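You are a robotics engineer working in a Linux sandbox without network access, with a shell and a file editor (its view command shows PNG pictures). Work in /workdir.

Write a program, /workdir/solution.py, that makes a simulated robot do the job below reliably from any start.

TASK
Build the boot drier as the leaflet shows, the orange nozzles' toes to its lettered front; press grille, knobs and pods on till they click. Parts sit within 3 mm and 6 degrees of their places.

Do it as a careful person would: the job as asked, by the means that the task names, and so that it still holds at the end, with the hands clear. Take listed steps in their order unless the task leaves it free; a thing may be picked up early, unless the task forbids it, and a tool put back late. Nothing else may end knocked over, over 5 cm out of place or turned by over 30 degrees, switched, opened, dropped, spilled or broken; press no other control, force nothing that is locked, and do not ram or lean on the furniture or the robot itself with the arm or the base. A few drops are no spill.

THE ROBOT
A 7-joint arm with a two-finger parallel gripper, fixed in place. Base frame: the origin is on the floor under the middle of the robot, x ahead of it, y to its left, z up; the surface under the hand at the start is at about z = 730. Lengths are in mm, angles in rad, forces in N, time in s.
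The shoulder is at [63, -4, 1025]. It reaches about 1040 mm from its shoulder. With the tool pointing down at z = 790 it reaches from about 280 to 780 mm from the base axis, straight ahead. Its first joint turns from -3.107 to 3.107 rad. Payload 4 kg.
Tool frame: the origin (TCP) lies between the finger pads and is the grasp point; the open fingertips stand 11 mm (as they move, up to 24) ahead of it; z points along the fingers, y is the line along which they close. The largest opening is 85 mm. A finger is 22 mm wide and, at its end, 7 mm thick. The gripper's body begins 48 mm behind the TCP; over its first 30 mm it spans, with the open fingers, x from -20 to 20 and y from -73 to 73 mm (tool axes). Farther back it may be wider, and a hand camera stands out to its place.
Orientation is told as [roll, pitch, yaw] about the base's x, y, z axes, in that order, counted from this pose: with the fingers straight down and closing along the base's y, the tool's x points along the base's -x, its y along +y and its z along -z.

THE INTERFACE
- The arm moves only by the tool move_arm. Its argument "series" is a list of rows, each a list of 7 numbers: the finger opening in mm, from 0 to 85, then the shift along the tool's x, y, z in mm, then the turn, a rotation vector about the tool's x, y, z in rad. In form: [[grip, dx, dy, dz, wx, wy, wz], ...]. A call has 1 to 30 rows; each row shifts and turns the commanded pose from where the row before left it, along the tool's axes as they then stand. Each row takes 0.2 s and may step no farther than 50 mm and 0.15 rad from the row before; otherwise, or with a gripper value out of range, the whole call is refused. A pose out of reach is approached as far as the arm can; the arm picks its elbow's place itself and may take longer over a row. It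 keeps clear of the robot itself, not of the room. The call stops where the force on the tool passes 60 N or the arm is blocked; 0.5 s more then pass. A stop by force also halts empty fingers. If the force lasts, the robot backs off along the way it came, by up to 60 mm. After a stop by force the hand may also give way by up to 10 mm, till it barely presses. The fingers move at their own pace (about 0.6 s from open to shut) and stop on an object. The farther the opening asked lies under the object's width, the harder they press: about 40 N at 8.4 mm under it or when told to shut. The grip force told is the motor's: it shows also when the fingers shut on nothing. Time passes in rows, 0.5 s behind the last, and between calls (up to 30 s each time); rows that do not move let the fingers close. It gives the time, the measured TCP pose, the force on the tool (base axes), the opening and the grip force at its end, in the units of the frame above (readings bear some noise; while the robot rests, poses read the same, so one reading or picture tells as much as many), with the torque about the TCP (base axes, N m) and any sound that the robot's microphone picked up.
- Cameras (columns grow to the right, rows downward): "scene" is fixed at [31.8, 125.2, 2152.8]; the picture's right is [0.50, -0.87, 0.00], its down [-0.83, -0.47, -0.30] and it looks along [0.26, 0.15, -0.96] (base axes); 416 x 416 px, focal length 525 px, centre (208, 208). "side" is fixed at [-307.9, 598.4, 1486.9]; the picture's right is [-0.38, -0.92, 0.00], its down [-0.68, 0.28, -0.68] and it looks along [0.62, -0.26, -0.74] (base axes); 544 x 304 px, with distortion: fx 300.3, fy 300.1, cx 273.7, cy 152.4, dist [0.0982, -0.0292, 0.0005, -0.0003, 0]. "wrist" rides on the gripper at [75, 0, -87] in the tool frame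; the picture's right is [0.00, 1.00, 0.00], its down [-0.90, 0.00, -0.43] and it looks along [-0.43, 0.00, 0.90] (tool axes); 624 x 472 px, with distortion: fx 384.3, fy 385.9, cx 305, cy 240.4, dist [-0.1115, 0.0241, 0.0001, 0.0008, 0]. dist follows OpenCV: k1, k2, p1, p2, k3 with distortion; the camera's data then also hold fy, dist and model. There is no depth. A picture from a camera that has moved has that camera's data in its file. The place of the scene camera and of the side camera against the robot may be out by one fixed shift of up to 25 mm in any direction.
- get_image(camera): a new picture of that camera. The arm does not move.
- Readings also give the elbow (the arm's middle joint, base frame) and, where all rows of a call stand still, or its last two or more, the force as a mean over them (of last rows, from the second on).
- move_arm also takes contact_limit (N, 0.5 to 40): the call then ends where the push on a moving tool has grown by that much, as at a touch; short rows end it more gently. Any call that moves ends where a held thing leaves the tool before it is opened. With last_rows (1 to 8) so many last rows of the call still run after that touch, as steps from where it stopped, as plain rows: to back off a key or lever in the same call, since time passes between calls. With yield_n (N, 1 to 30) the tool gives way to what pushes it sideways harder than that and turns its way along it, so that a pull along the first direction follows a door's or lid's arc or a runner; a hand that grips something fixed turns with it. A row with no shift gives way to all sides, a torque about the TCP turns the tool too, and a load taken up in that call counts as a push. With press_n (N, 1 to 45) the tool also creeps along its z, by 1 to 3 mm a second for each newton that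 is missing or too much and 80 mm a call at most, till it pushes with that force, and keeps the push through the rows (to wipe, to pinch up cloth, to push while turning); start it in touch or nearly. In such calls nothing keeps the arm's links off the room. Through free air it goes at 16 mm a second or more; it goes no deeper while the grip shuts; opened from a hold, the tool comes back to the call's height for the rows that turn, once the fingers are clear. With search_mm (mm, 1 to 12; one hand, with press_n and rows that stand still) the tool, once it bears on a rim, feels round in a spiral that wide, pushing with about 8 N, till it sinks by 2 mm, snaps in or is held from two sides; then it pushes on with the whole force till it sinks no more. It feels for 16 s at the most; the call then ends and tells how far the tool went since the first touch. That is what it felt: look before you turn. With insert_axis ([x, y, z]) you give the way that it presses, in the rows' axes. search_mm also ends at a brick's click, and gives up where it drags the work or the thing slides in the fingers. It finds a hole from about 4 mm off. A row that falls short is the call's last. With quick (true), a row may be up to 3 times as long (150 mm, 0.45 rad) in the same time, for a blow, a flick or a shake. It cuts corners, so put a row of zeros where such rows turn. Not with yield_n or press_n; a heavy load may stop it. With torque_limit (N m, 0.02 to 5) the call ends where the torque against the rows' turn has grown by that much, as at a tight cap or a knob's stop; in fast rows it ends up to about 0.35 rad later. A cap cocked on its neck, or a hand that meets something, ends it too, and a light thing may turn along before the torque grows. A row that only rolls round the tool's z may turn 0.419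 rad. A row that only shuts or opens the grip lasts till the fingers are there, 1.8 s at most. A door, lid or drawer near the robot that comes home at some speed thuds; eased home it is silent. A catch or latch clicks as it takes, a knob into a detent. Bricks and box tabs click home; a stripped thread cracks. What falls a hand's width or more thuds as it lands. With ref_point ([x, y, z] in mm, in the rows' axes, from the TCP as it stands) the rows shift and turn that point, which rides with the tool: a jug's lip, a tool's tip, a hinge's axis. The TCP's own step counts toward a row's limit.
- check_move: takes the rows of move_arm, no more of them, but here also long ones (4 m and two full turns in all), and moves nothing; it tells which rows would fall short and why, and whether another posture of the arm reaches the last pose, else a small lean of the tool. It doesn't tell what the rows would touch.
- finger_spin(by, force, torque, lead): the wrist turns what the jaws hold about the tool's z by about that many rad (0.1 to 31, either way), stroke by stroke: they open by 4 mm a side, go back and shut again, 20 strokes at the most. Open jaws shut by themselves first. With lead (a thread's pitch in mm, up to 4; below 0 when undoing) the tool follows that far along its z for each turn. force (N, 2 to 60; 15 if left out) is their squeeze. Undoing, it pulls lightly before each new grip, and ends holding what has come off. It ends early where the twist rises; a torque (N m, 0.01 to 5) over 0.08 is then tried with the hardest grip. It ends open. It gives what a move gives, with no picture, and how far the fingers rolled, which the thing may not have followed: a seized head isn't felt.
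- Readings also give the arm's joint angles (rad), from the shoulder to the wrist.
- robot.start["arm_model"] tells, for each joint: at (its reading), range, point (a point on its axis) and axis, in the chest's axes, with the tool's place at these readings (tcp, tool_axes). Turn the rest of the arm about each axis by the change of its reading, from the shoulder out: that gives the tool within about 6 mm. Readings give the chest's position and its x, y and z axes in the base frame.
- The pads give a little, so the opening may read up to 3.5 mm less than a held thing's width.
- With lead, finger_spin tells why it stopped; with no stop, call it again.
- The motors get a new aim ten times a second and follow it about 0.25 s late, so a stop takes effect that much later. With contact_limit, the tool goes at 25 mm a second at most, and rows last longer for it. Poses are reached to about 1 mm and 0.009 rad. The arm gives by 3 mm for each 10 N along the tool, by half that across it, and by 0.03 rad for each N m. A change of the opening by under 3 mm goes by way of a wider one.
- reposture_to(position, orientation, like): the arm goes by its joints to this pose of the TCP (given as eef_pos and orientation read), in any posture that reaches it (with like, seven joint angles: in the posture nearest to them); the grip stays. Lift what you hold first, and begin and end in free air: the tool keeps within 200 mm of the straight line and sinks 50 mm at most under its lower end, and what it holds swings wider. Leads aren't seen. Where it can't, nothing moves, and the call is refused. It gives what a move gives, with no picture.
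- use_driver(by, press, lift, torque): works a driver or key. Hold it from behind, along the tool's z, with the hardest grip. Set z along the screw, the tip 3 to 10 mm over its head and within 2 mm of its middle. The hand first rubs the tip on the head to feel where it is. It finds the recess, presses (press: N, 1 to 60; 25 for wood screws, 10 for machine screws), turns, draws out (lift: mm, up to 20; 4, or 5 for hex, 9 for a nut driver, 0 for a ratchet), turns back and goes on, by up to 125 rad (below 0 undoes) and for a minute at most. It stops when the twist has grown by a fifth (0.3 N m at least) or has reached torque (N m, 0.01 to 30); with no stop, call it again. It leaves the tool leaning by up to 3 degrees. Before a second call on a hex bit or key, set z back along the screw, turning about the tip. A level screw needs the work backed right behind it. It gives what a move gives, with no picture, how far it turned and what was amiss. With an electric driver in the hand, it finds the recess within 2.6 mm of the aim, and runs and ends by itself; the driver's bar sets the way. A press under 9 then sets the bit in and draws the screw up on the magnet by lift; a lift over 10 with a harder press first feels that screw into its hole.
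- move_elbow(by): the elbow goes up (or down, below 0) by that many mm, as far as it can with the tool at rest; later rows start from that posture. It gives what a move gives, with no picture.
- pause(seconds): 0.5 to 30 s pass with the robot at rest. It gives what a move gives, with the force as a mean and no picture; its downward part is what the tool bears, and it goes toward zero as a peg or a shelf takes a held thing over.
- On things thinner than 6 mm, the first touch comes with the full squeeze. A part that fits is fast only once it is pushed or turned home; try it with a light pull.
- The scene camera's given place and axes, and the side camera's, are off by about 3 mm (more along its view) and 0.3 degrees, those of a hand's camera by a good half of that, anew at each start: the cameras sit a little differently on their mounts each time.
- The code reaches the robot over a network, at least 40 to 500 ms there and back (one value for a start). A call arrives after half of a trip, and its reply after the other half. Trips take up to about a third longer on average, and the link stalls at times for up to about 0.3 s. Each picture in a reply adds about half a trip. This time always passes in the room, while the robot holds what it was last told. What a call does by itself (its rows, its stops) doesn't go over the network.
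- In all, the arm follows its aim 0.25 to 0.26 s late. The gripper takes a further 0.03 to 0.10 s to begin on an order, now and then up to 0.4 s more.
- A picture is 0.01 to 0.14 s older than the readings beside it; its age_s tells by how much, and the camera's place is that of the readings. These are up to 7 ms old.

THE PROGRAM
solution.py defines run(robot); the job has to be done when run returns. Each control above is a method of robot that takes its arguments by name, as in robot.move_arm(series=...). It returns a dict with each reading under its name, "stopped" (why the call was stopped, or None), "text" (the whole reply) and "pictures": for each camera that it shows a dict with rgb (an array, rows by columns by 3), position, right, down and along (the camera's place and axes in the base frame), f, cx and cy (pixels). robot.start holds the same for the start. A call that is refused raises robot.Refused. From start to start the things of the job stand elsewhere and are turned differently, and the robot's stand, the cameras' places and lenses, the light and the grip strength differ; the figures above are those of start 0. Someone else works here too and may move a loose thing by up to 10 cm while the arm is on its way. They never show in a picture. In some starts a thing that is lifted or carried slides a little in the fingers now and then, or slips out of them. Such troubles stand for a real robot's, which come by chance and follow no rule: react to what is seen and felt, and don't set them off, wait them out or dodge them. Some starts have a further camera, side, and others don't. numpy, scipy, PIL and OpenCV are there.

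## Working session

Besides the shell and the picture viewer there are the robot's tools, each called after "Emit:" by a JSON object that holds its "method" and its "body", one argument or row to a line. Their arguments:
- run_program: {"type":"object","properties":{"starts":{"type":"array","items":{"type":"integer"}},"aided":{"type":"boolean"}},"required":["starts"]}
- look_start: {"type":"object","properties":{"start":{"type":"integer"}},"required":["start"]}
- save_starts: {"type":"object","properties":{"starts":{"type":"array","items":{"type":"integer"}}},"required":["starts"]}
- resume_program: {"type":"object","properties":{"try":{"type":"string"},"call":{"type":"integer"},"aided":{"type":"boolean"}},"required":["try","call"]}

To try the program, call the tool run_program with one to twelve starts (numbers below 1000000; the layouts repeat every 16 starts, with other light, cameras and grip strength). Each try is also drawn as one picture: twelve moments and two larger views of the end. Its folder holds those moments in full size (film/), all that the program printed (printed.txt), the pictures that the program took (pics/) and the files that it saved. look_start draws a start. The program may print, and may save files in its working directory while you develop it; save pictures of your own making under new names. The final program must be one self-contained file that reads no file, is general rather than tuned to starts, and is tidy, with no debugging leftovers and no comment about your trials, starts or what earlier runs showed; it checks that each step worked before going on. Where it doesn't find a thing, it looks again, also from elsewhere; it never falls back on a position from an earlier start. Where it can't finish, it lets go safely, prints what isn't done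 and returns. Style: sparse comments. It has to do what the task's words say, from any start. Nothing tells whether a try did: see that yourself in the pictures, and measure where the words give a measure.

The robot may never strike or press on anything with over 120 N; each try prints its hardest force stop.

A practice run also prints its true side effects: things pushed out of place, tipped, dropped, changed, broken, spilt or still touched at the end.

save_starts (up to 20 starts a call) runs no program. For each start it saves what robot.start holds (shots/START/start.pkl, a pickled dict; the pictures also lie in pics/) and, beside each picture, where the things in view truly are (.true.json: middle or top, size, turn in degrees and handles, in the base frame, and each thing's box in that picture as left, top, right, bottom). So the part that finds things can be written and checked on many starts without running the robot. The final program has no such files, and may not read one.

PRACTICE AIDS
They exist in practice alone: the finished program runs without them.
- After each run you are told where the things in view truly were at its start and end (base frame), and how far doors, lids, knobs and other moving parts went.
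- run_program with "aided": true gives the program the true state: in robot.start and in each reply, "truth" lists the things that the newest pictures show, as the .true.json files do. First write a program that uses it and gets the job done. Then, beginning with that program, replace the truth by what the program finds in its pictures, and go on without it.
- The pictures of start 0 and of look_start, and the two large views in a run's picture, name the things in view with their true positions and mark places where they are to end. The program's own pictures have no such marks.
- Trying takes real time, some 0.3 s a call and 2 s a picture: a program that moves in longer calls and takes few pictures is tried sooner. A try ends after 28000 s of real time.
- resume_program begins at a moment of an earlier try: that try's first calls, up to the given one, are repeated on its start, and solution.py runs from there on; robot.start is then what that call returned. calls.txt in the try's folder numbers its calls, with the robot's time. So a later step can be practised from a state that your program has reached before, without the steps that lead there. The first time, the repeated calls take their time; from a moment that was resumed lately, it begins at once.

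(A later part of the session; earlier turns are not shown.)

```bash
cd /workdir; cat src/p2*
```

```text
# ---------------------------------------------------------------- pictures

# Hues as (log R/G, log B/G) against the tray's felt; neutral things differ by their log brightness against it.
HUES = dict(felt=[(0, 0)], neutral=[(0.21, 0.12)], wood=[(0.42, -0.19), (0.32, -0.08), (0.47, -0.28)],
            purple=[(0.41, 0.45)], yellow=[(0.3, -0.62), (0.26, -0.42)], orange=[(0.66, -0.3), (0.9, -0.5)],
            sky=[(-0.08, 0.3), (-0.25, 0.36)], red=[(0.8, 0.05), (1.2, 0.05)], blue=[(-0.25, 0.62), (-0.5, 0.75)])
SHADES = dict(stud=(-9, -0.62), black=(-9, -0.4), grey=(-0.85, 0.55), pale=(-0.5, 9), white=(-0.1, 9),
              steel=(-0.5, 9))


def hue_lead(name):
    """A table over all hues of how much nearer each lies to this hue than to any other."""
    hues = grid(np.arange(200), np.arange(200)).reshape(200, 200, 1, 2) / 50 - 2
    gaps = {key: norm(hues - HUES[key]).min(2) for key in HUES}
    own = gaps.pop(name)
    return (np.min(list(gaps.values()), 0) - own).astype(np.float32)


LEADS = {name: hue_lead(name) for name in HUES}


def felt_mask(rgb):
    log = np.log(cv2.GaussianBlur(np.asarray(rgb, np.float32), (0, 0), 1) + 8)
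    green = log[..., 1] - log[..., 0]
    return (green > 0.12) & (green < 0.45) & (log[..., 1] - log[..., 2] > 0.04) & (log[..., 1] > 3.75)


class Eye:
    """What is learned about a camera: its mounting error (mm, mrad) and how the felt looks to it."""

    def __init__(self):
        self.error, self.felt = np.zeros(6), None


class View:
    def __init__(self, picture, eye, opening=None):
        self.rgb = np.asarray(picture['rgb'], np.uint8)
        self.given = np.array(picture['position'], float)
        u, _, vt = np.linalg.svd(np.array([picture['right'], picture['down'], picture['along']], float))
        self.given_axes = u @ vt
        self.focal = np.array([picture['f'], picture.get('fy', picture['f'])], float)
        self.centre = np.array([picture['cx'], picture['cy']], float)
        self.lens = np.array(picture.get('dist', np.zeros(5)), float)
        self.smooth = cv2.GaussianBlur(self.rgb.astype(np.float32), (0, 0), 0.7)
        self.eye, self.cache, self.used = eye, {}, None
        self.open = np.zeros(self.rgb.shape[:2], np.uint8)
        self.open[4:-4, 4:-4] = 1
        if opening is not None:
            R = self.given_axes.T @ CAMERA_AXES
            p = self.given - R @ CAMERA
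            self.hand = p, R
            for piece in finger_pieces(opening):
                corners = np.clip(self.project(piece @ R.T + p), -3000, 3000).astype(np.int32)
                cv2.fillConvexPoly(self.open, cv2.convexHull(corners), 0)
            self.open = cv2.erode(self.open, np.ones((7, 7), np.uint8))

    def pose(self):
        error = self.eye.error
        if self.used is not error:
            self.used = error
            self.posed = self.given + error[:3] @ self.given_axes, turn(-error[3:] / 1000) @ self.given_axes
        return self.posed

    def project(self, points):
        position, axes = self.pose()
        q = (points - position) @ axes.T
        depth = np.maximum(q[..., 2], 5)
        x, y = q[..., 0] / depth, q[..., 1] / depth
        r2 = np.minimum(x * x + y * y, 2)
        k1, k2, p1, p2, k3 = self.lens
        gain = 1 + r2 * (k1 + r2 * (k2 + r2 * k3)) + 2 * p1 * y + 2 * p2 * x
        return np.stack([x * gain + p2 * r2, y * gain + p1 * r2], -1) * self.focal + self.centre

    def rays(self, uv):
        K = np.array([[self.focal[0], 0, self.centre[0]], [0, self.focal[1], self.centre[1]], [0, 0, 1]])
        xy = cv2.undistortPoints(np.array(uv, float).reshape(-1, 1, 2), K, self.lens).reshape(-1, 2)
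        return np.c_[xy, np.ones(len(xy))] @ self.pose()[1]

    def on_plane(self, uv, z):
        position, rays = self.pose()[0], self.rays(uv)
        return position + rays * ((z - position[2]) / np.minimum(rays[:, 2], -1e-3))[:, None]

    @staticmethod
    def sample(image, uv):
        flat = np.asarray(uv, np.float32).reshape(-1, 2)
        rows = np.resize(flat, (len(flat) // 512 + 1, 512, 2))
        values = cv2.remap(image, rows, None, cv2.INTER_LINEAR)
        return values.reshape(-1, *image.shape[2:])[:len(flat)].reshape(uv.shape[:-1] + image.shape[2:])

    def shows(self, uv):
        return self.sample(self.open, uv) > 0

    def tones(self):
        if 'tones' not in self.cache:
            log = np.log(self.smooth + 8) - self.eye.felt.astype(np.float32)
            self.cache['tones'] = np.dstack([log[..., 0] - log[..., 1], log[..., 2] - log[..., 1], log.mean(2)])
        return self.cache['tones']

    def colour(self, name):
        """How well each pixel fits a named colour, from 0 to 1."""
        if name not in self.cache:
            a, b, light = cv2.split(self.tones())
            lead = cv2.remap(LEADS['neutral' if name in SHADES else name], (b + 2) * 50, (a + 2) * 50,
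                             cv2.INTER_LINEAR, borderMode=cv2.BORDER_REPLICATE)
            if name in SHADES:
                low, high = SHADES[name]
                lead = np.minimum(lead + np.clip(-0.3 * light - 0.1, 0, 0.15),
                                  0.4 * np.minimum(light - low, high - light))
            self.cache[name] = np.clip(lead / 0.12 + 0.5, 0, 1)
        return self.cache[name]

    def edges(self, uv, normals, reach, colour, bounds):
        """Offset along each normal to the likeliest edge, and its strength; bounds have the colour inside."""
        steps = np.arange(-reach - 2, reach + 2.01, 0.25)
        lines = uv[:, None] + steps[:, None] * normals[:, None]
        across = normals[:, None, ::-1] * [1, -1]
        profile = sum(self.sample(self.smooth, lines + k * across) for k in (-1, 0, 1)) / 3
        slope, steps = norm(profile[:, 12:-4] - profile[:, 4:-12]), steps[8:-8]
        own = self.sample(self.colour(colour), lines)
        bounding = np.where(bounds[:, None], 0.25 + np.maximum(own[:, :-16] - own[:, 16:], 0), 1)
        peaks = slope >= ndimage.maximum_filter1d(slope, 5, axis=1)
        level = profile[:, 8:-8].mean(2) + 30
        best = (peaks * bounding * slope / (0.6 * level + slope) * np.exp(-0.6 * (steps / reach) ** 2)).argmax(1)
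        each = np.arange(len(best))
        weight = np.maximum(slope - 0.7 * slope[each, best, None], 0) * (np.abs(steps - steps[best, None]) < 1.1)
        return (weight * steps).sum(1) / (weight.sum(1) + 1e-9), slope[each, best] / level[each, best]


def trace(points, uv, step):
    """Evenly spaced samples on a closed convex curve in the picture: places in space, pixels, outward normals."""
    edge = np.roll(uv, -1, 0) - uv
    length = norm(edge) + 1e-9
    run = np.r_[0, np.cumsum(length)]
    at = np.linspace(0, run[-1], int(np.clip(run[-1] / step, 12, 400)), endpoint=False)
    i = np.searchsorted(run, at, 'right') - 1
    t = ((at - run[i]) / length[i])[:, None]
    normals = edge[i, ::-1] * [1, -1] / length[i, None]
    pixels = uv[i] + edge[i] * t
    normals *= np.sign(((pixels - uv.mean(0)) * normals).sum())
    return points[i] * (1 - t) + points[(i + 1) % len(uv)] * t, pixels, normals


def outline(view, body, hiding=(), step=3.0, marks=True):
    """Visible edge points of a body, their normals in the picture, which bound it, and the share that shows."""
    camera, hulls, found = view.pose()[0], [], []
    for piece in body.shape.pieces:
        points = body.world(piece)
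        uv = view.project(points)
        order = cv2.convexHull(uv.astype(np.float32), returnPoints=False)[:, 0]
        hulls.append(trace(points[order], uv[order], step))

    def outside(uv, hull):
        return (uv @ hull[2].T - (hull[1] * hull[2]).sum(1)).max(1)

    for hull in hulls:
        points, uv, normals = hull
        keep = np.all([outside(uv, other) > 0.3 for other in hulls if other is not hull] + [uv[:, 0] < np.inf], 0)
        found.append((points[keep], normals[keep], keep[keep]))
    for curve, side, *window in body.shape.marks if marks else ():
        points = body.world(curve)
        if angle(camera - body.world(curve.mean(0)), side * body.R[:, 2]) < 1.25:
            points, uv, normals = trace(points, view.project(points), step)
            keep = np.min([outside(uv, hull) for hull in hulls], 0) < -1.5
            for rim in map(body.world, window):
                keep &= outside(uv, trace(rim, view.project(rim), step)) < -2
            found.append((points[keep], normals[keep], ~keep[keep]))
    points, normals, bounds = joined(found)
    keep = view.shows(view.project(points))
    if len(hiding) and keep.any():
        rays = camera - points
        sight = points[:, None] + rays[:, None] / norm(rays)[:, None, None] * np.geomspace(3, 170, 22)[:, None]
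        keep &= distance(hiding, sight).min(1) > -0.5
    return points[keep], normals[keep], bounds[keep], keep.mean()


def edge_terms(view, body, hiding, reach):
    """Edge points, their offsets in pixels from the edges seen, the offsets' gradients in space, and weights."""
    if body.shape.imprint:
        points, normals, bounds = body.shape.imprint
        points = body.world(points)
    else:
        points, normals, bounds, _ = outline(view, body, hiding)
    if len(points) == 0:
        return points, np.zeros(0), points, np.zeros(0)
    uv = view.project(points)
    offset, strength = view.edges(uv, normals, reach, body.shape.colour, bounds)
    slope = np.stack([((view.project(points + 0.01 * e) - uv) * normals).sum(1) / 0.01 for e in (X, Y, Z)], 1)
    return points, offset, slope, np.clip(strength / 0.15, 0, 1) ** 2


def imprinted(body, view):
    """The body with the edges that a view shows on it in place of those of its model."""
    log, inside = np.log(view.smooth + 20), np.zeros_like(view.open)
    for piece in body.shape.pieces:
        cv2.fillConvexPoly(inside, cv2.convexHull(view.project(body.world(piece)).astype(np.int32)), 1)
    dx, dy = (cv2.Sobel(log, -1, *order) for order in ((1, 0), (0, 1)))
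    found = cv2.Canny((dx * 100).astype(np.int16), (dy * 100).astype(np.int16), 30, 45, L2gradient=True)
    rows, columns = np.nonzero(found & view.open & cv2.dilate(inside, np.ones((7, 7), np.uint8)))
    rows, columns = rows[::len(rows) // 500 + 1], columns[::len(rows) // 500 + 1]
    at = rows, columns, np.hypot(dx, dy)[rows, columns].argmax(1)
    uv, normals = np.c_[columns, rows].astype(float), np.c_[dx[at], dy[at]] / np.hypot(dx[at], dy[at])[:, None]
    bounds = np.zeros(len(uv), bool)
    uv += normals * view.edges(uv, normals, 1, body.shape.colour, bounds)[0][:, None]
    lines = view.pose()[0] + view.rays(uv)[:, None] * np.arange(60, 220, 0.5)[:, None]
    first = np.maximum(body.distance(lines), 0).argmin(1)
    shape = copy.copy(body.shape)
    shape.imprint = body.local(lines[np.arange(len(uv)), first]), normals, bounds
    return Body(shape, body.p, body.R)


def share_met(offset, slope, weight):
    slack = np.maximum(0.9, 0.7 * norm(slope))
    return (np.sqrt(weight) * np.exp(-(offset / slack) ** 2)).sum() / (len(offset) + 3)


def tightness(body, views, hiding=()):
    """The share of a body's edges that lie right on edges in the pictures."""
    return share_met(*joined(edge_terms(view, body, hiding, 3) for view in views)[1:])


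def solve(J, offset, weight, reach, spread, drift):
    """One robust least-squares step under a Gaussian prior, from which the estimate has drifted so far."""
    prior, step = np.diag(1 / np.asarray(spread, float) ** 2), np.zeros(J.shape[1])
    for scale in (0.7, 0.45, 0.3, 0.3):
        w = weight / (1 + ((offset - J @ step) / (scale * reach)) ** 2) ** 2 / 3
        step = np.linalg.solve(J.T @ (J * w[:, None]) + prior, J.T @ (w * offset) - prior @ drift)
    return step


def refine(body, views, spread, hiding=(), reaches=(6, 4, 3, 2, 2), axes=np.eye(3), pivot=None):
    """Fits a body to the pictures' edges; spread is its freedom (mm, rad) along and about the axes."""
    fitted, drift = Body(body.shape, body.p, body.R), np.zeros(6)
    pivot = np.zeros(3) if pivot is None else body.local(pivot)
    for reach in reaches:
        centre = fitted.world(pivot)
        points, offset, slope, weight = joined(edge_terms(view, fitted, hiding, reach) for view in views)
        step = solve(np.c_[slope @ axes, cross(points - centre, slope) @ axes], offset, weight, reach, spread, drift)
        drift = drift + step
        fitted.R = turn(axes @ step[3:]) @ fitted.R
        fitted.p = centre + axes @ step[:3] - fitted.R @ pivot
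    return fitted


def calibrate(base, views):
    """Fits the camera's mounting error, and with it the base, to the base's studs and the open fingers."""
    eye, near = views[0].eye, copy.copy(views[0])
    near.smooth, near.cache = np.mean([view.smooth for view in views], 0), {}
    near.open = np.ones_like(near.open)
    for reach in (14, 9, 6, 4, 3, 2, 2, 1.5):
        sightings, rows = [(near, Body(STRIPS, *near.hand))] + [(view, base) for view in views if reach < 9], []
        for view, body in sightings:
            (points, offset, slope, weight), (camera, M) = edge_terms(view, body, (), reach), view.pose()
            J = np.c_[-slope @ M.T, -cross(points - camera, slope) @ M.T / 1000,
                      slope * (body is base), cross(points - base.p, slope)[:, 2] * (body is base)]
            rows.append((J, offset, weight * (1 if body is base else 8)))
        step = solve(*joined(rows), reach, [2, 2, 4, 3, 3, 3, 9, 9, 9, 0.1], np.r_[eye.error, 0, 0, 0, 0])
        eye.error, base = eye.error + step[:6], Body(BASE, base.p + step[6:9], turn(Z * step[9]) @ base.R)
    return base


def match(body, views, hiding=(), shifts=np.zeros((1, 3)), margin=2.0):
    """For each shift of a body, how well its outline encloses its colour (0 to 1); also how much of it is seen."""
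    total, seen = np.zeros(len(shifts)), 0.0
    for view in views:
        points, normals, _, share = outline(view, body, hiding, 5.0, marks=False)
        if share < 0.3:
            continue
        own = view.colour(body.shape.colour)
        uv = view.project(points + shifts[:, None])
        inner, outer = uv - margin * normals, uv + margin * normals
        contrast = norm((view.sample(view.tones(), inner) - view.sample(view.tones(), outer)) * [1.5, 1.5, 1])
        filled = np.maximum(view.sample(own, inner), view.sample(own, inner - margin * normals))
        total += share * (filled * np.clip(contrast / 0.3, 0, 1) * view.shows(uv)).mean(1)
        seen += share
    return total / max(seen, 1e-6), seen


def plan_view(views, name, cells, z):
    """A colour as the views agree on it at height z over a grid of cells; also how many views show each cell."""
    points = np.dstack([cells, np.broadcast_to(z, cells.shape[:2])])
    total, count = np.zeros(cells.shape[:2], np.float32), np.zeros(cells.shape[:2], np.float32)
    for view in views:
        uv = view.project(points)
        shown = view.shows(uv)
        total += shown * view.sample(view.colour(name), uv)
        count += shown
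    return total / np.maximum(count, 1), count


def cells_about(centre, half, step):
    axis = np.arange(-half, half + 0.01, step)
    return grid(axis, axis).reshape(len(axis), len(axis), 2) + centre[:2]
```

```bash
cd /workdir; cat src/p3*
```

```text
# ---------------------------------------------------------------- finding things

SURE, LIKELY = 0.66, 0.42


def upright(yaw):
    return turn(Z * yaw)


def find_tray(views):
    cells = cells_about(np.array([300.0, 0]), 900, 3)
    felt, count = plan_view(views, 'felt', cells, TABLE_Z + TRAY_HEIGHT)
    mask = ndimage.binary_opening((felt > 0.5) & (count > 1))
    if mask.sum() < 3000:
        return None
    labels = ndimage.label(ndimage.binary_dilation(mask, iterations=8))[0]
    spots = cells[mask & (labels == np.bincount(labels[mask]).argmax())]
    centre, size, degrees = cv2.minAreaRect(spots.astype(np.float32))
    R = upright(np.radians(degrees + 90 * (size[1] > size[0])))
    R = R if R[:2, 1] @ centre > 0 else R @ upright(np.pi)
    a, b = max(size) / 2, min(size) / 2 + 2
    solids = [box(-a, a, -b, b, -30, 0), box(a - 1, a + 15, -b, b, -30, 15), box(-a - 15, -a + 1, -b, b, -30, 15)]
    return Body(Shape([], solids), [*centre, TABLE_Z + TRAY_HEIGHT], R)


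def vote(images, spots, cells, z, shape, yaws):
    """The body whose spots gather most, each from its own plan view, with that mean as its score."""
    best, step = None, cells[1, 0, 0] - cells[0, 0, 0]
    for yaw in yaws:
        offsets = np.round(np.array(spots) @ upright(yaw)[:2, :2].T / step).astype(int)
        votes = sum(np.roll(image, -offset, (0, 1)) for image, offset in zip(images, offsets)) / len(spots)
        if best is None or votes.max() > best.score:
            best = Body(shape, [*cells.reshape(-1, 2)[votes.argmax()], z], upright(yaw))
            best.score = votes.max()
    return best


def spot_base(views, tray, filled=()):
    """Looks for the pattern of the base's black studs and of the parts in the filled slots."""
    cells, top = cells_about(tray.p, 420, 3), tray.p[2] + BASE_HEIGHT
    marks = {at: ('stud', 9) for at in FRONT + REAR + SOCKETS}
    marks.update({slot.at: (slot.kind.colour, slot.seat + slot.kind.height / 2) for slot in filled
                  if slot.kind is not CUP})
    blobs = {}
    for colour, z in set(marks.values()):
        plan = plan_view(views, colour, cells, top + z)[0]
        blobs[colour, z] = np.minimum(cv2.GaussianBlur(plan, (0, 0), 2.7) - cv2.GaussianBlur(plan, (0, 0), 8), 0.25)
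    base = vote([blobs[mark] for mark in marks.values()], list(marks), cells, top, BASE, np.arange(0, TAU, 0.035))
    return base if base.score > 0.1 else None


def find_base(views, tray):
    base = spot_base(views, tray)
    if base is None:
        return None
    shifts, tried = grid(*[np.arange(-6, 6.1, 1.5)] * 2, np.arange(-6, 6.1, 3)), []
    for yaw in (-0.02, 0, 0.02):
        turned = Body(BASE, base.p, upright(yaw) @ base.R)
        score = match(turned, views, (), shifts, 1.5)[0]
        turned.p, turned.score = turned.p + shifts[score.argmax()], score.max()
        tried.append(turned)
    return refine(max(tried, key=lambda body: body.score), views, [5, 5, 5, 1e-5, 1e-5, 0.1], (), (4, 3, 3, 2))


def settle_base(base, views, world, hiding, reaches):
    """Fits the base in the plane by its studs and the parts that it bears, and scores it."""
    riders = [part.seen_from(world.base.p, world.base.R) for part in world.placed.values()]
    base, drift = Body(BASE, base.p, base.R), np.zeros(3)
    for reach in (*reaches, None):
        bodies = [base] + [rider.carried(base.p, base.R) for rider in riders]
        points, offset, slope, weight = joined(
            edge_terms(view, body, [*hiding, *(other for other in bodies if other is not body)], reach or 3)
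            for view in views for body in bodies)
        if reach:
            J = np.c_[slope[:, :2], cross(points - base.p, slope)[:, 2]]
            step = solve(J, offset, weight, reach, [4, 4, 0.03], drift)
            base.p, base.R, drift = base.p + [*step[:2], 0], upright(step[2]) @ base.R, drift + step
    base.score = share_met(offset, slope, weight)
    return base


def find_leaflet(views, tray):
    """Looks for the white lower edge of the leaflet, which leans away behind the tray."""
    cells, table = cells_about(tray.world([0, 280, 0]), 330, 3), tray.p[2] - TRAY_HEIGHT
    white = cv2.GaussianBlur(plan_view(views, 'white', cells, table + 2)[0], (0, 0), 0.7)
    along = np.linspace(-203, 203, 12)
    spots = [(x, 4) for x in along] + [(x, -4) for x in along] + [(x, 4) for x in (-222, -215, 215, 222)]
    shape = Shape([], [box(-214, 214, 0, 300, -90, 2)])
    leaflet = vote([white] * 12 + [-white] * 16, spots, cells, table, shape,
                   rotvec(tray.R)[2] + np.arange(-0.6, 0.6, 0.015))
    leaflet.R = leaflet.R @ turn(X * np.radians(61))
    return leaflet if leaflet.score > 0.15 else None


def find_table(views, tray):
    """The table, closed in by a wall wherever its wood ends beside or behind the tray."""
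    steps, (a, b, _) = np.arange(20, 700, 4.0), tray.shape.solids[0][1]

    def end(start, way, across):
        cells = tray.world(np.add(start, np.multiply.outer(steps, way))[:, None] + np.multiply.outer(*across))
        wood, count = plan_view(views, 'wood', cells[..., :2], tray.p[2] - TRAY_HEIGHT)
        ended = ((wood > 0.5) | (count == 0)).mean(1) < 0.15
        return steps[ended.argmax()] if ended.any() else steps[-1]

    left, right = (a + end(side * a * X, side * X, (np.linspace(-b, b, 30), Y)) for side in (-1, 1))
    rear = b + end(b * Y, Y, (np.linspace(-a, a, 60), X))
    solids = [box(-left, right, -b - 60, rear, -90, 0)]
    for gap, low in ((0, -90), (62, 235)):  # higher up, fittings may stand out from a wall
        solids += [box(-left, right, rear - gap, 3000, low, 2000), box(-3000, gap - left, -900, 900, low, 2000),
                   box(right - gap, 3000, -900, 900, low, 2000)]
    return Body(Shape([], solids), tray.p - Z * TRAY_HEIGHT, tray.R)


class World:
    def __init__(self, views, tray, base):
        self.tray, self.base = Body(tray.shape, [*tray.p[:2], base.p[2] - BASE_HEIGHT], tray.R), base
        self.table, self.leaflet = find_table(views, self.tray), find_leaflet(views, self.tray)
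        self.loose, self.placed, self.ghosts = [], {}, []

    def move_base(self, base):
        for slot, part in self.placed.items():
            self.placed[slot] = part.seen_from(self.base.p, self.base.R).carried(base.p, base.R)
        self.base = base

    def furniture(self):
        return [body for body in (self.table, self.tray, self.base, self.leaflet) if body]

    def parts(self):
        return self.loose + list(self.placed.values())

    def bodies(self, without=None):
        return [body for body in self.furniture() + self.parts() if body is not without]

    def screens(self, body):
        """The bodies that may hide this one."""
        near = [b for b in self.parts() if b is not body and norm(b.p - body.p) < 190]
        return near + [b for b in (self.base, self.tray, self.leaflet) if b and b.distance(body.p) < 120]

    def floor(self, xy):
        """Height of the surface that a thing at these places rests on."""
        points = np.concatenate([xy[..., :2], np.zeros(xy.shape[:-1] + (1,))], -1)
        z = np.full(xy.shape[:-1], self.table.p[2])
        for body in (self.tray, self.base):
            points[..., 2] = body.p[2]
            inside = (np.abs(body.local(points)[..., :2]) < body.shape.solids[0][1][:2]).all(-1)
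            z = np.where(inside, body.p[2], z)
        return z

    def on_table(self, xy):
        points = np.concatenate([xy, np.full(xy.shape[:-1] + (1,), self.table.p[2])], -1)
        middle, half, _ = self.table.shape.solids[0]
        inside = (np.abs(self.table.local(points) - middle)[..., :2] < half[:2]).all(-1)
        return inside & (self.leaflet.distance(points + 20 * Z) > 0 if self.leaflet else True)

    def stands(self, part):
        return part.lean < 0.01 and abs(part.p[2] - self.floor(part.p)) < 3

    def on_base(self, part):
        return self.floor(part.middle) == self.base.p[2] < part.middle[2]

    def doubts(self, part):
        """Whether a part was seen poorly, has fallen, or stands so near an edge that it may lean."""
        around = self.floor(part.world(ring(part.shape.radius + 3, 0)))
        return part.score < SURE or not self.stands(part) or np.ptp(around) > 0


def resting_turns(kind, fallen):
    yaws = [upright(yaw) for yaw in np.arange(20) * TAU / 20]
    if not fallen:
        return [np.eye(3)] if kind.round else yaws
    if not kind.round:
        return [R @ turn(X * side * 1.57) for R in yaws for side in (-1, 1)]
    leaning = [R @ turn(X * 0.5) for R in yaws[::2]] if kind.height < 40 else []
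    return leaning + [R @ turn(X * kind.lying) for R in yaws] + [turn(X * np.pi)] * (kind.rings is None)


def flipped(part):
    return Body(part.shape, part.world(Z * part.shape.height), part.R @ turn(X * np.pi))


def ring_evidence(part, views, screens):
    """Above zero where the views show the part's ring pattern at the end that should bear it."""
    z, dark, light = part.shape.rings
    face, total = part.world(Z * z), 0.0
    for view in views:
        ray = view.pose()[0] - face
        facing = ray @ part.R[:, 2] / norm(ray) * (1 if z else -1)
        uv = [view.project(part.world(np.vstack([ring(r, z) for r in radii]))) for radii in (dark, light)]
        free = distance(screens, face + np.outer(np.geomspace(4, 170, 22), ray / norm(ray))).min() > 0
        if facing > 0.45 and norm(ray) < 290 and free and view.shows(uv[1]).all():
            low, high = (view.sample(view.tones(), spots)[:, 2].mean() for spots in uv)
            total += (np.clip((high - low) / 0.08, 0, 1) - 0.5) * facing ** 2 * (200 / norm(ray)) ** 2
    return total


def end_evidence(part, views, screens):
    return ring_evidence(part, views, screens) - ring_evidence(flipped(part), views, screens)


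def fit_part(part, views, world, screens):
    """Refines a part's pose, prefers it standing on its floor where that fits as well, and scores it."""
    views = [view for view in views if outline(view, part, screens)[3] > 0.3]
    if not views:
        return Body(part.shape, part.p, part.R)
    spin = 1e-4 if part.shape.round else 0.2
    best = refine(part, views, [8, 8, 5, 0.15, 0.15, spin], screens, (5, 4, 3, 2, 2), part.R, part.middle)
    if part.shape.rings and end_evidence(best, views, screens) < 0:
        best = flipped(best)
    tight = tightness(best, views, screens)
    if best.lean < 0.5:
        heading = np.arctan2(best.R[1, 0], best.R[0, 0])
        level = Body(part.shape, [*best.middle[:2], world.floor(best.middle)], upright(heading))
        level = refine(level, views, [8, 8, 0.2, 1e-4, 1e-4, spin], screens, (4, 3, 2))
        level_tight = tightness(level, views, screens)
        if level_tight > tight - 0.09 or (best.lean < 0.1 and abs(best.p[2] - level.p[2]) < 2):
            best, tight = level, max(tight, level_tight)
    if best.shape is FILTER and best.lean > np.pi / 2:
        best = flipped(best)
    score, seen = match(best, views, screens)
    sunk = max(0, -distance(world.furniture(), best.world(best.shape.corners)).min() - 5)
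    best.score = score[0] * min(1, 0.45 + 0.75 * tight) * min(1, 0.55 + 0.25 * seen) - 0.03 * sunk
    return best


def try_place(kind, spot, views, world, fallen):
    """The likeliest parts of a kind about a place, standing or fallen."""
    span = min(12 + kind.height / 3 * (fallen or not kind.round), 36)
    offsets = cells_about(np.zeros(2), span, span / 6).reshape(-1, 2)
    shifts = np.c_[offsets, world.floor(spot + offsets)]
    views = [v for v in views if v.shows(v.project(np.r_[spot, world.floor(spot) + 15]))]
    views = sorted(views, key=lambda v: norm(v.given[:2] - spot))[:5]
    tried, screens = [], world.screens(Body(kind, [*spot, world.floor(spot)]))
    for R in resting_turns(kind, fallen):
        corners = kind.corners @ R.T
        middle = (corners.min(0) + corners.max(0)) / 2
        part = Body(kind, [*(spot - middle[:2]), -corners[:, 2].min()], R)
        part.p[2] += np.median(shifts[:, 2])
        lifts = shifts - Z * np.median(shifts[:, 2])
        score = match(part, views, screens, lifts, margin=2.5)[0]
        part.p, part.score = part.p + lifts[score.argmax()], score.max()
        tried.append(part)
    tried = sorted(tried, key=lambda part: -part.score)[:3]
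    return [fit_part(part, views, world, screens) for part in tried
            if part.score > max(0.2, 0.75 * tried[0].score)]


def colour_spots(kind, views, world, centre, half):
    """Places where the views agree on a kind's colour, the best first."""
    cells = cells_about(centre, half, 4)
    floor = world.floor(cells)
    colour, count = plan_view(views, kind.colour, cells, floor + min(kind.height / 2, 18))
    colour = colour * world.on_table(cells) * (count >= min(2, len(views)))
    blob = cv2.GaussianBlur(colour, (0, 0), kind.radius / 6) - cv2.GaussianBlur(colour, (0, 0), kind.radius / 2)
    peaks = (blob == ndimage.maximum_filter(blob, 9)) & (blob > 0.09)
    return cells[peaks][np.argsort(-blob[peaks])]


def overlap(a, b):
    return min(u.distance(v.world([solid[0] for solid in v.shape.solids])).min() for u, v in ((a, b), (b, a))) < 1


def find_parts(wanted, views, world, centre, half, close=False):
    """Adds to the world's loose parts what the views show of the wanted {kind: number}."""
    def belief(part):
        refuted = not close and any(ghost.shape is part.shape and overlap(ghost, part) for ghost in world.ghosts)
        return part.score + (0.02 if close else 0.08) * world.stands(part) - 0.25 * refuted

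    spots = {kind: colour_spots(kind, views, world, centre, half) for kind in wanted if wanted[kind] > 0}
    known, found, tried = world.parts(), [], []
    for fallen in (False, True):
        sure = [part for part in found if belief(part) > SURE + 0.08 and not close]
        for kind in spots:
            if sum(part.shape is kind for part in sure) < wanted[kind]:
                free = [s for s in spots[kind] if distance(known + sure, np.r_[s, world.floor(s) + 10]) > 4]
                for spot in free[:wanted[kind] + (3 if close else 9)]:
                    tried += try_place(kind, spot, views, world, fallen)
        found = []
        for part in sorted(tried, key=belief, reverse=True):
            room = sum(other.shape is part.shape for other in found) < wanted[part.shape]
            if room and belief(part) > LIKELY and not any(overlap(part, other) for other in known + found):
                found.append(part)
    world.loose += found
    return found


def rate(part, views, screens):
    part.score = match(part, views, screens)[0][0] * min(1, 0.45 + 0.75 * tightness(part, views, screens))
    return part


def find_on_post(slot, views, world):
    """The part of a slot, wherever it sits between the mouth and the seat."""
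    seat, tried = slot.body(world), []
    screens = [body for body in world.screens(seat) if body is not world.placed.get(slot)]
    lifts = np.outer(np.arange(0, slot.mouth - slot.seat + 3, 2), Z)
    for yaw in [0] if slot.kind.round else np.arange(-0.6, 0.61, 0.15):
        part = Body(slot.kind, seat.p, upright(yaw) @ seat.R)
        score = match(part, views, screens, lifts)[0]
        part.p, part.score = part.p + lifts[score.argmax()], score.max()
        tried.append(part)
    part = max(tried, key=lambda body: body.score)
    spread = [3, 3, 3, 0.06, 0.06, 1e-4 if slot.kind.round else 0.1]
    return rate(refine(part, views, spread, screens, (5, 4, 3, 2, 2), pivot=part.middle), views, screens)


def misfit(part, seat):
    """How far a part is off its seat, as a share of the 3 mm and 6 degrees allowed."""
    turned = part.lean if part.shape.round else norm(rotvec(part.R @ seat.R.T))
    return max(norm(part.middle - seat.middle) / 3, turned / np.radians(6))


def sight_part(part, view, screens):
    """Corrects a resting part's place from one close view."""
    shifts = grid(*[np.arange(-9, 9.1, 1.5)] * 2, [0])
    score = match(part, [view], screens, shifts)[0] - 0.004 * norm(shifts)
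    seen = Body(part.shape, part.p + shifts[score.argmax()], part.R)
    spin = 1e-4 if part.shape.round and part.lean < 0.1 else 0.1
    seen = refine(seen, [view], [3, 3, 0.02, 1e-4, 1e-4, spin], screens, (4, 3, 2, 2), pivot=seen.middle)
    return rate(seen, [view], screens)


def sight_placed(part, seat, view, screens):
    """Measures a part that was left on its seat."""
    seen = Body(part.shape, [*part.p[:2], seat.p[2]], upright(rotvec(part.R)[2]))
    seen = refine(seen, [view], [1, 1, 0.02, 1e-4, 1e-4, 1e-4 if part.shape.round else 0.1], screens, (5, 3, 2, 2))
    seen.score = tightness(seen, [view], screens)
    return seen


def measure_hold(grasp, view, world):
    """The pose in the tool's frame of a resting part on which the fingers have just closed."""
    p, R = view.hand
    hold = grasp.part.seen_from(p, R)
    hold.p[1] = grasp.hold.p[1]
    level = cross(R[:, 1], Z) / norm(cross(R[:, 1], Z))
    axes = np.array([level, R[:, 1], cross(level, R[:, 1])]).T
    spin = 1e-4 if hold.shape.round else 0.03
    spread = [2, 0.5, 0.03, 1e-4, 1e-4, spin] if world.stands(grasp.part) else [2, 0.5, 0.3, 0.003, 0.02, 0.01]
    part = refine(hold.carried(p, R), [view], spread, (), (6, 4, 3, 2), axes, p)
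    hold = part.seen_from(p, R)
    hold.score = tightness(part, [view])
    return hold


def track_hold(hold, before, view):
    """Follows a gripped part from one picture to the next; it can only have slid or swung between the pads."""
    (p, R), start = view.hand, hold.carried(*before.hand)
    marked = imprinted(start, before).seen_from(*before.hand).carried(p, R)
    points, normals, _ = marked.shape.imprint
    pivot, slides = p + R[:, 2] * 12, grid(np.arange(-6, 6.1, 0.5), [0], np.arange(-8, 10.1, 2))
    tried = []
    for swing in np.arange(-0.24, 0.25, 0.03):
        swung = marked.seen_from(pivot, R).carried(pivot, R @ turn(Y * swing))
        uv = view.project(swung.world(points) + (slides @ R.T)[:, None])
        step = norm(view.sample(view.smooth, uv + normals) - view.sample(view.smooth, uv - normals))
        score = (step / (step + 15)).mean(1) - 0.002 * norm(slides) - 0.1 * abs(swing)
        swung.p, swung.score = swung.p + R @ slides[score.argmax()], score.max()
        tried.append(swung)
    roll = 0.006 if hold.shape.round else 0.06
    fits = [marked] + [refine(body, [view], [3, 0.3, 3, roll, 0.05, roll], (), (3, 2, 1.5, 1.5), R, pivot)
                       for body in [marked] + sorted(tried, key=lambda body: -body.score)[:3]]
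    scores = [tightness(body, [view]) for body in fits]
    best = np.argmax(np.add(scores, [0.07, 0.02, 0, 0, 0]))
    moved = Body(hold.shape, fits[best].p, fits[best].R).seen_from(p, R)
    moved.score = scores[best]
    return moved
```

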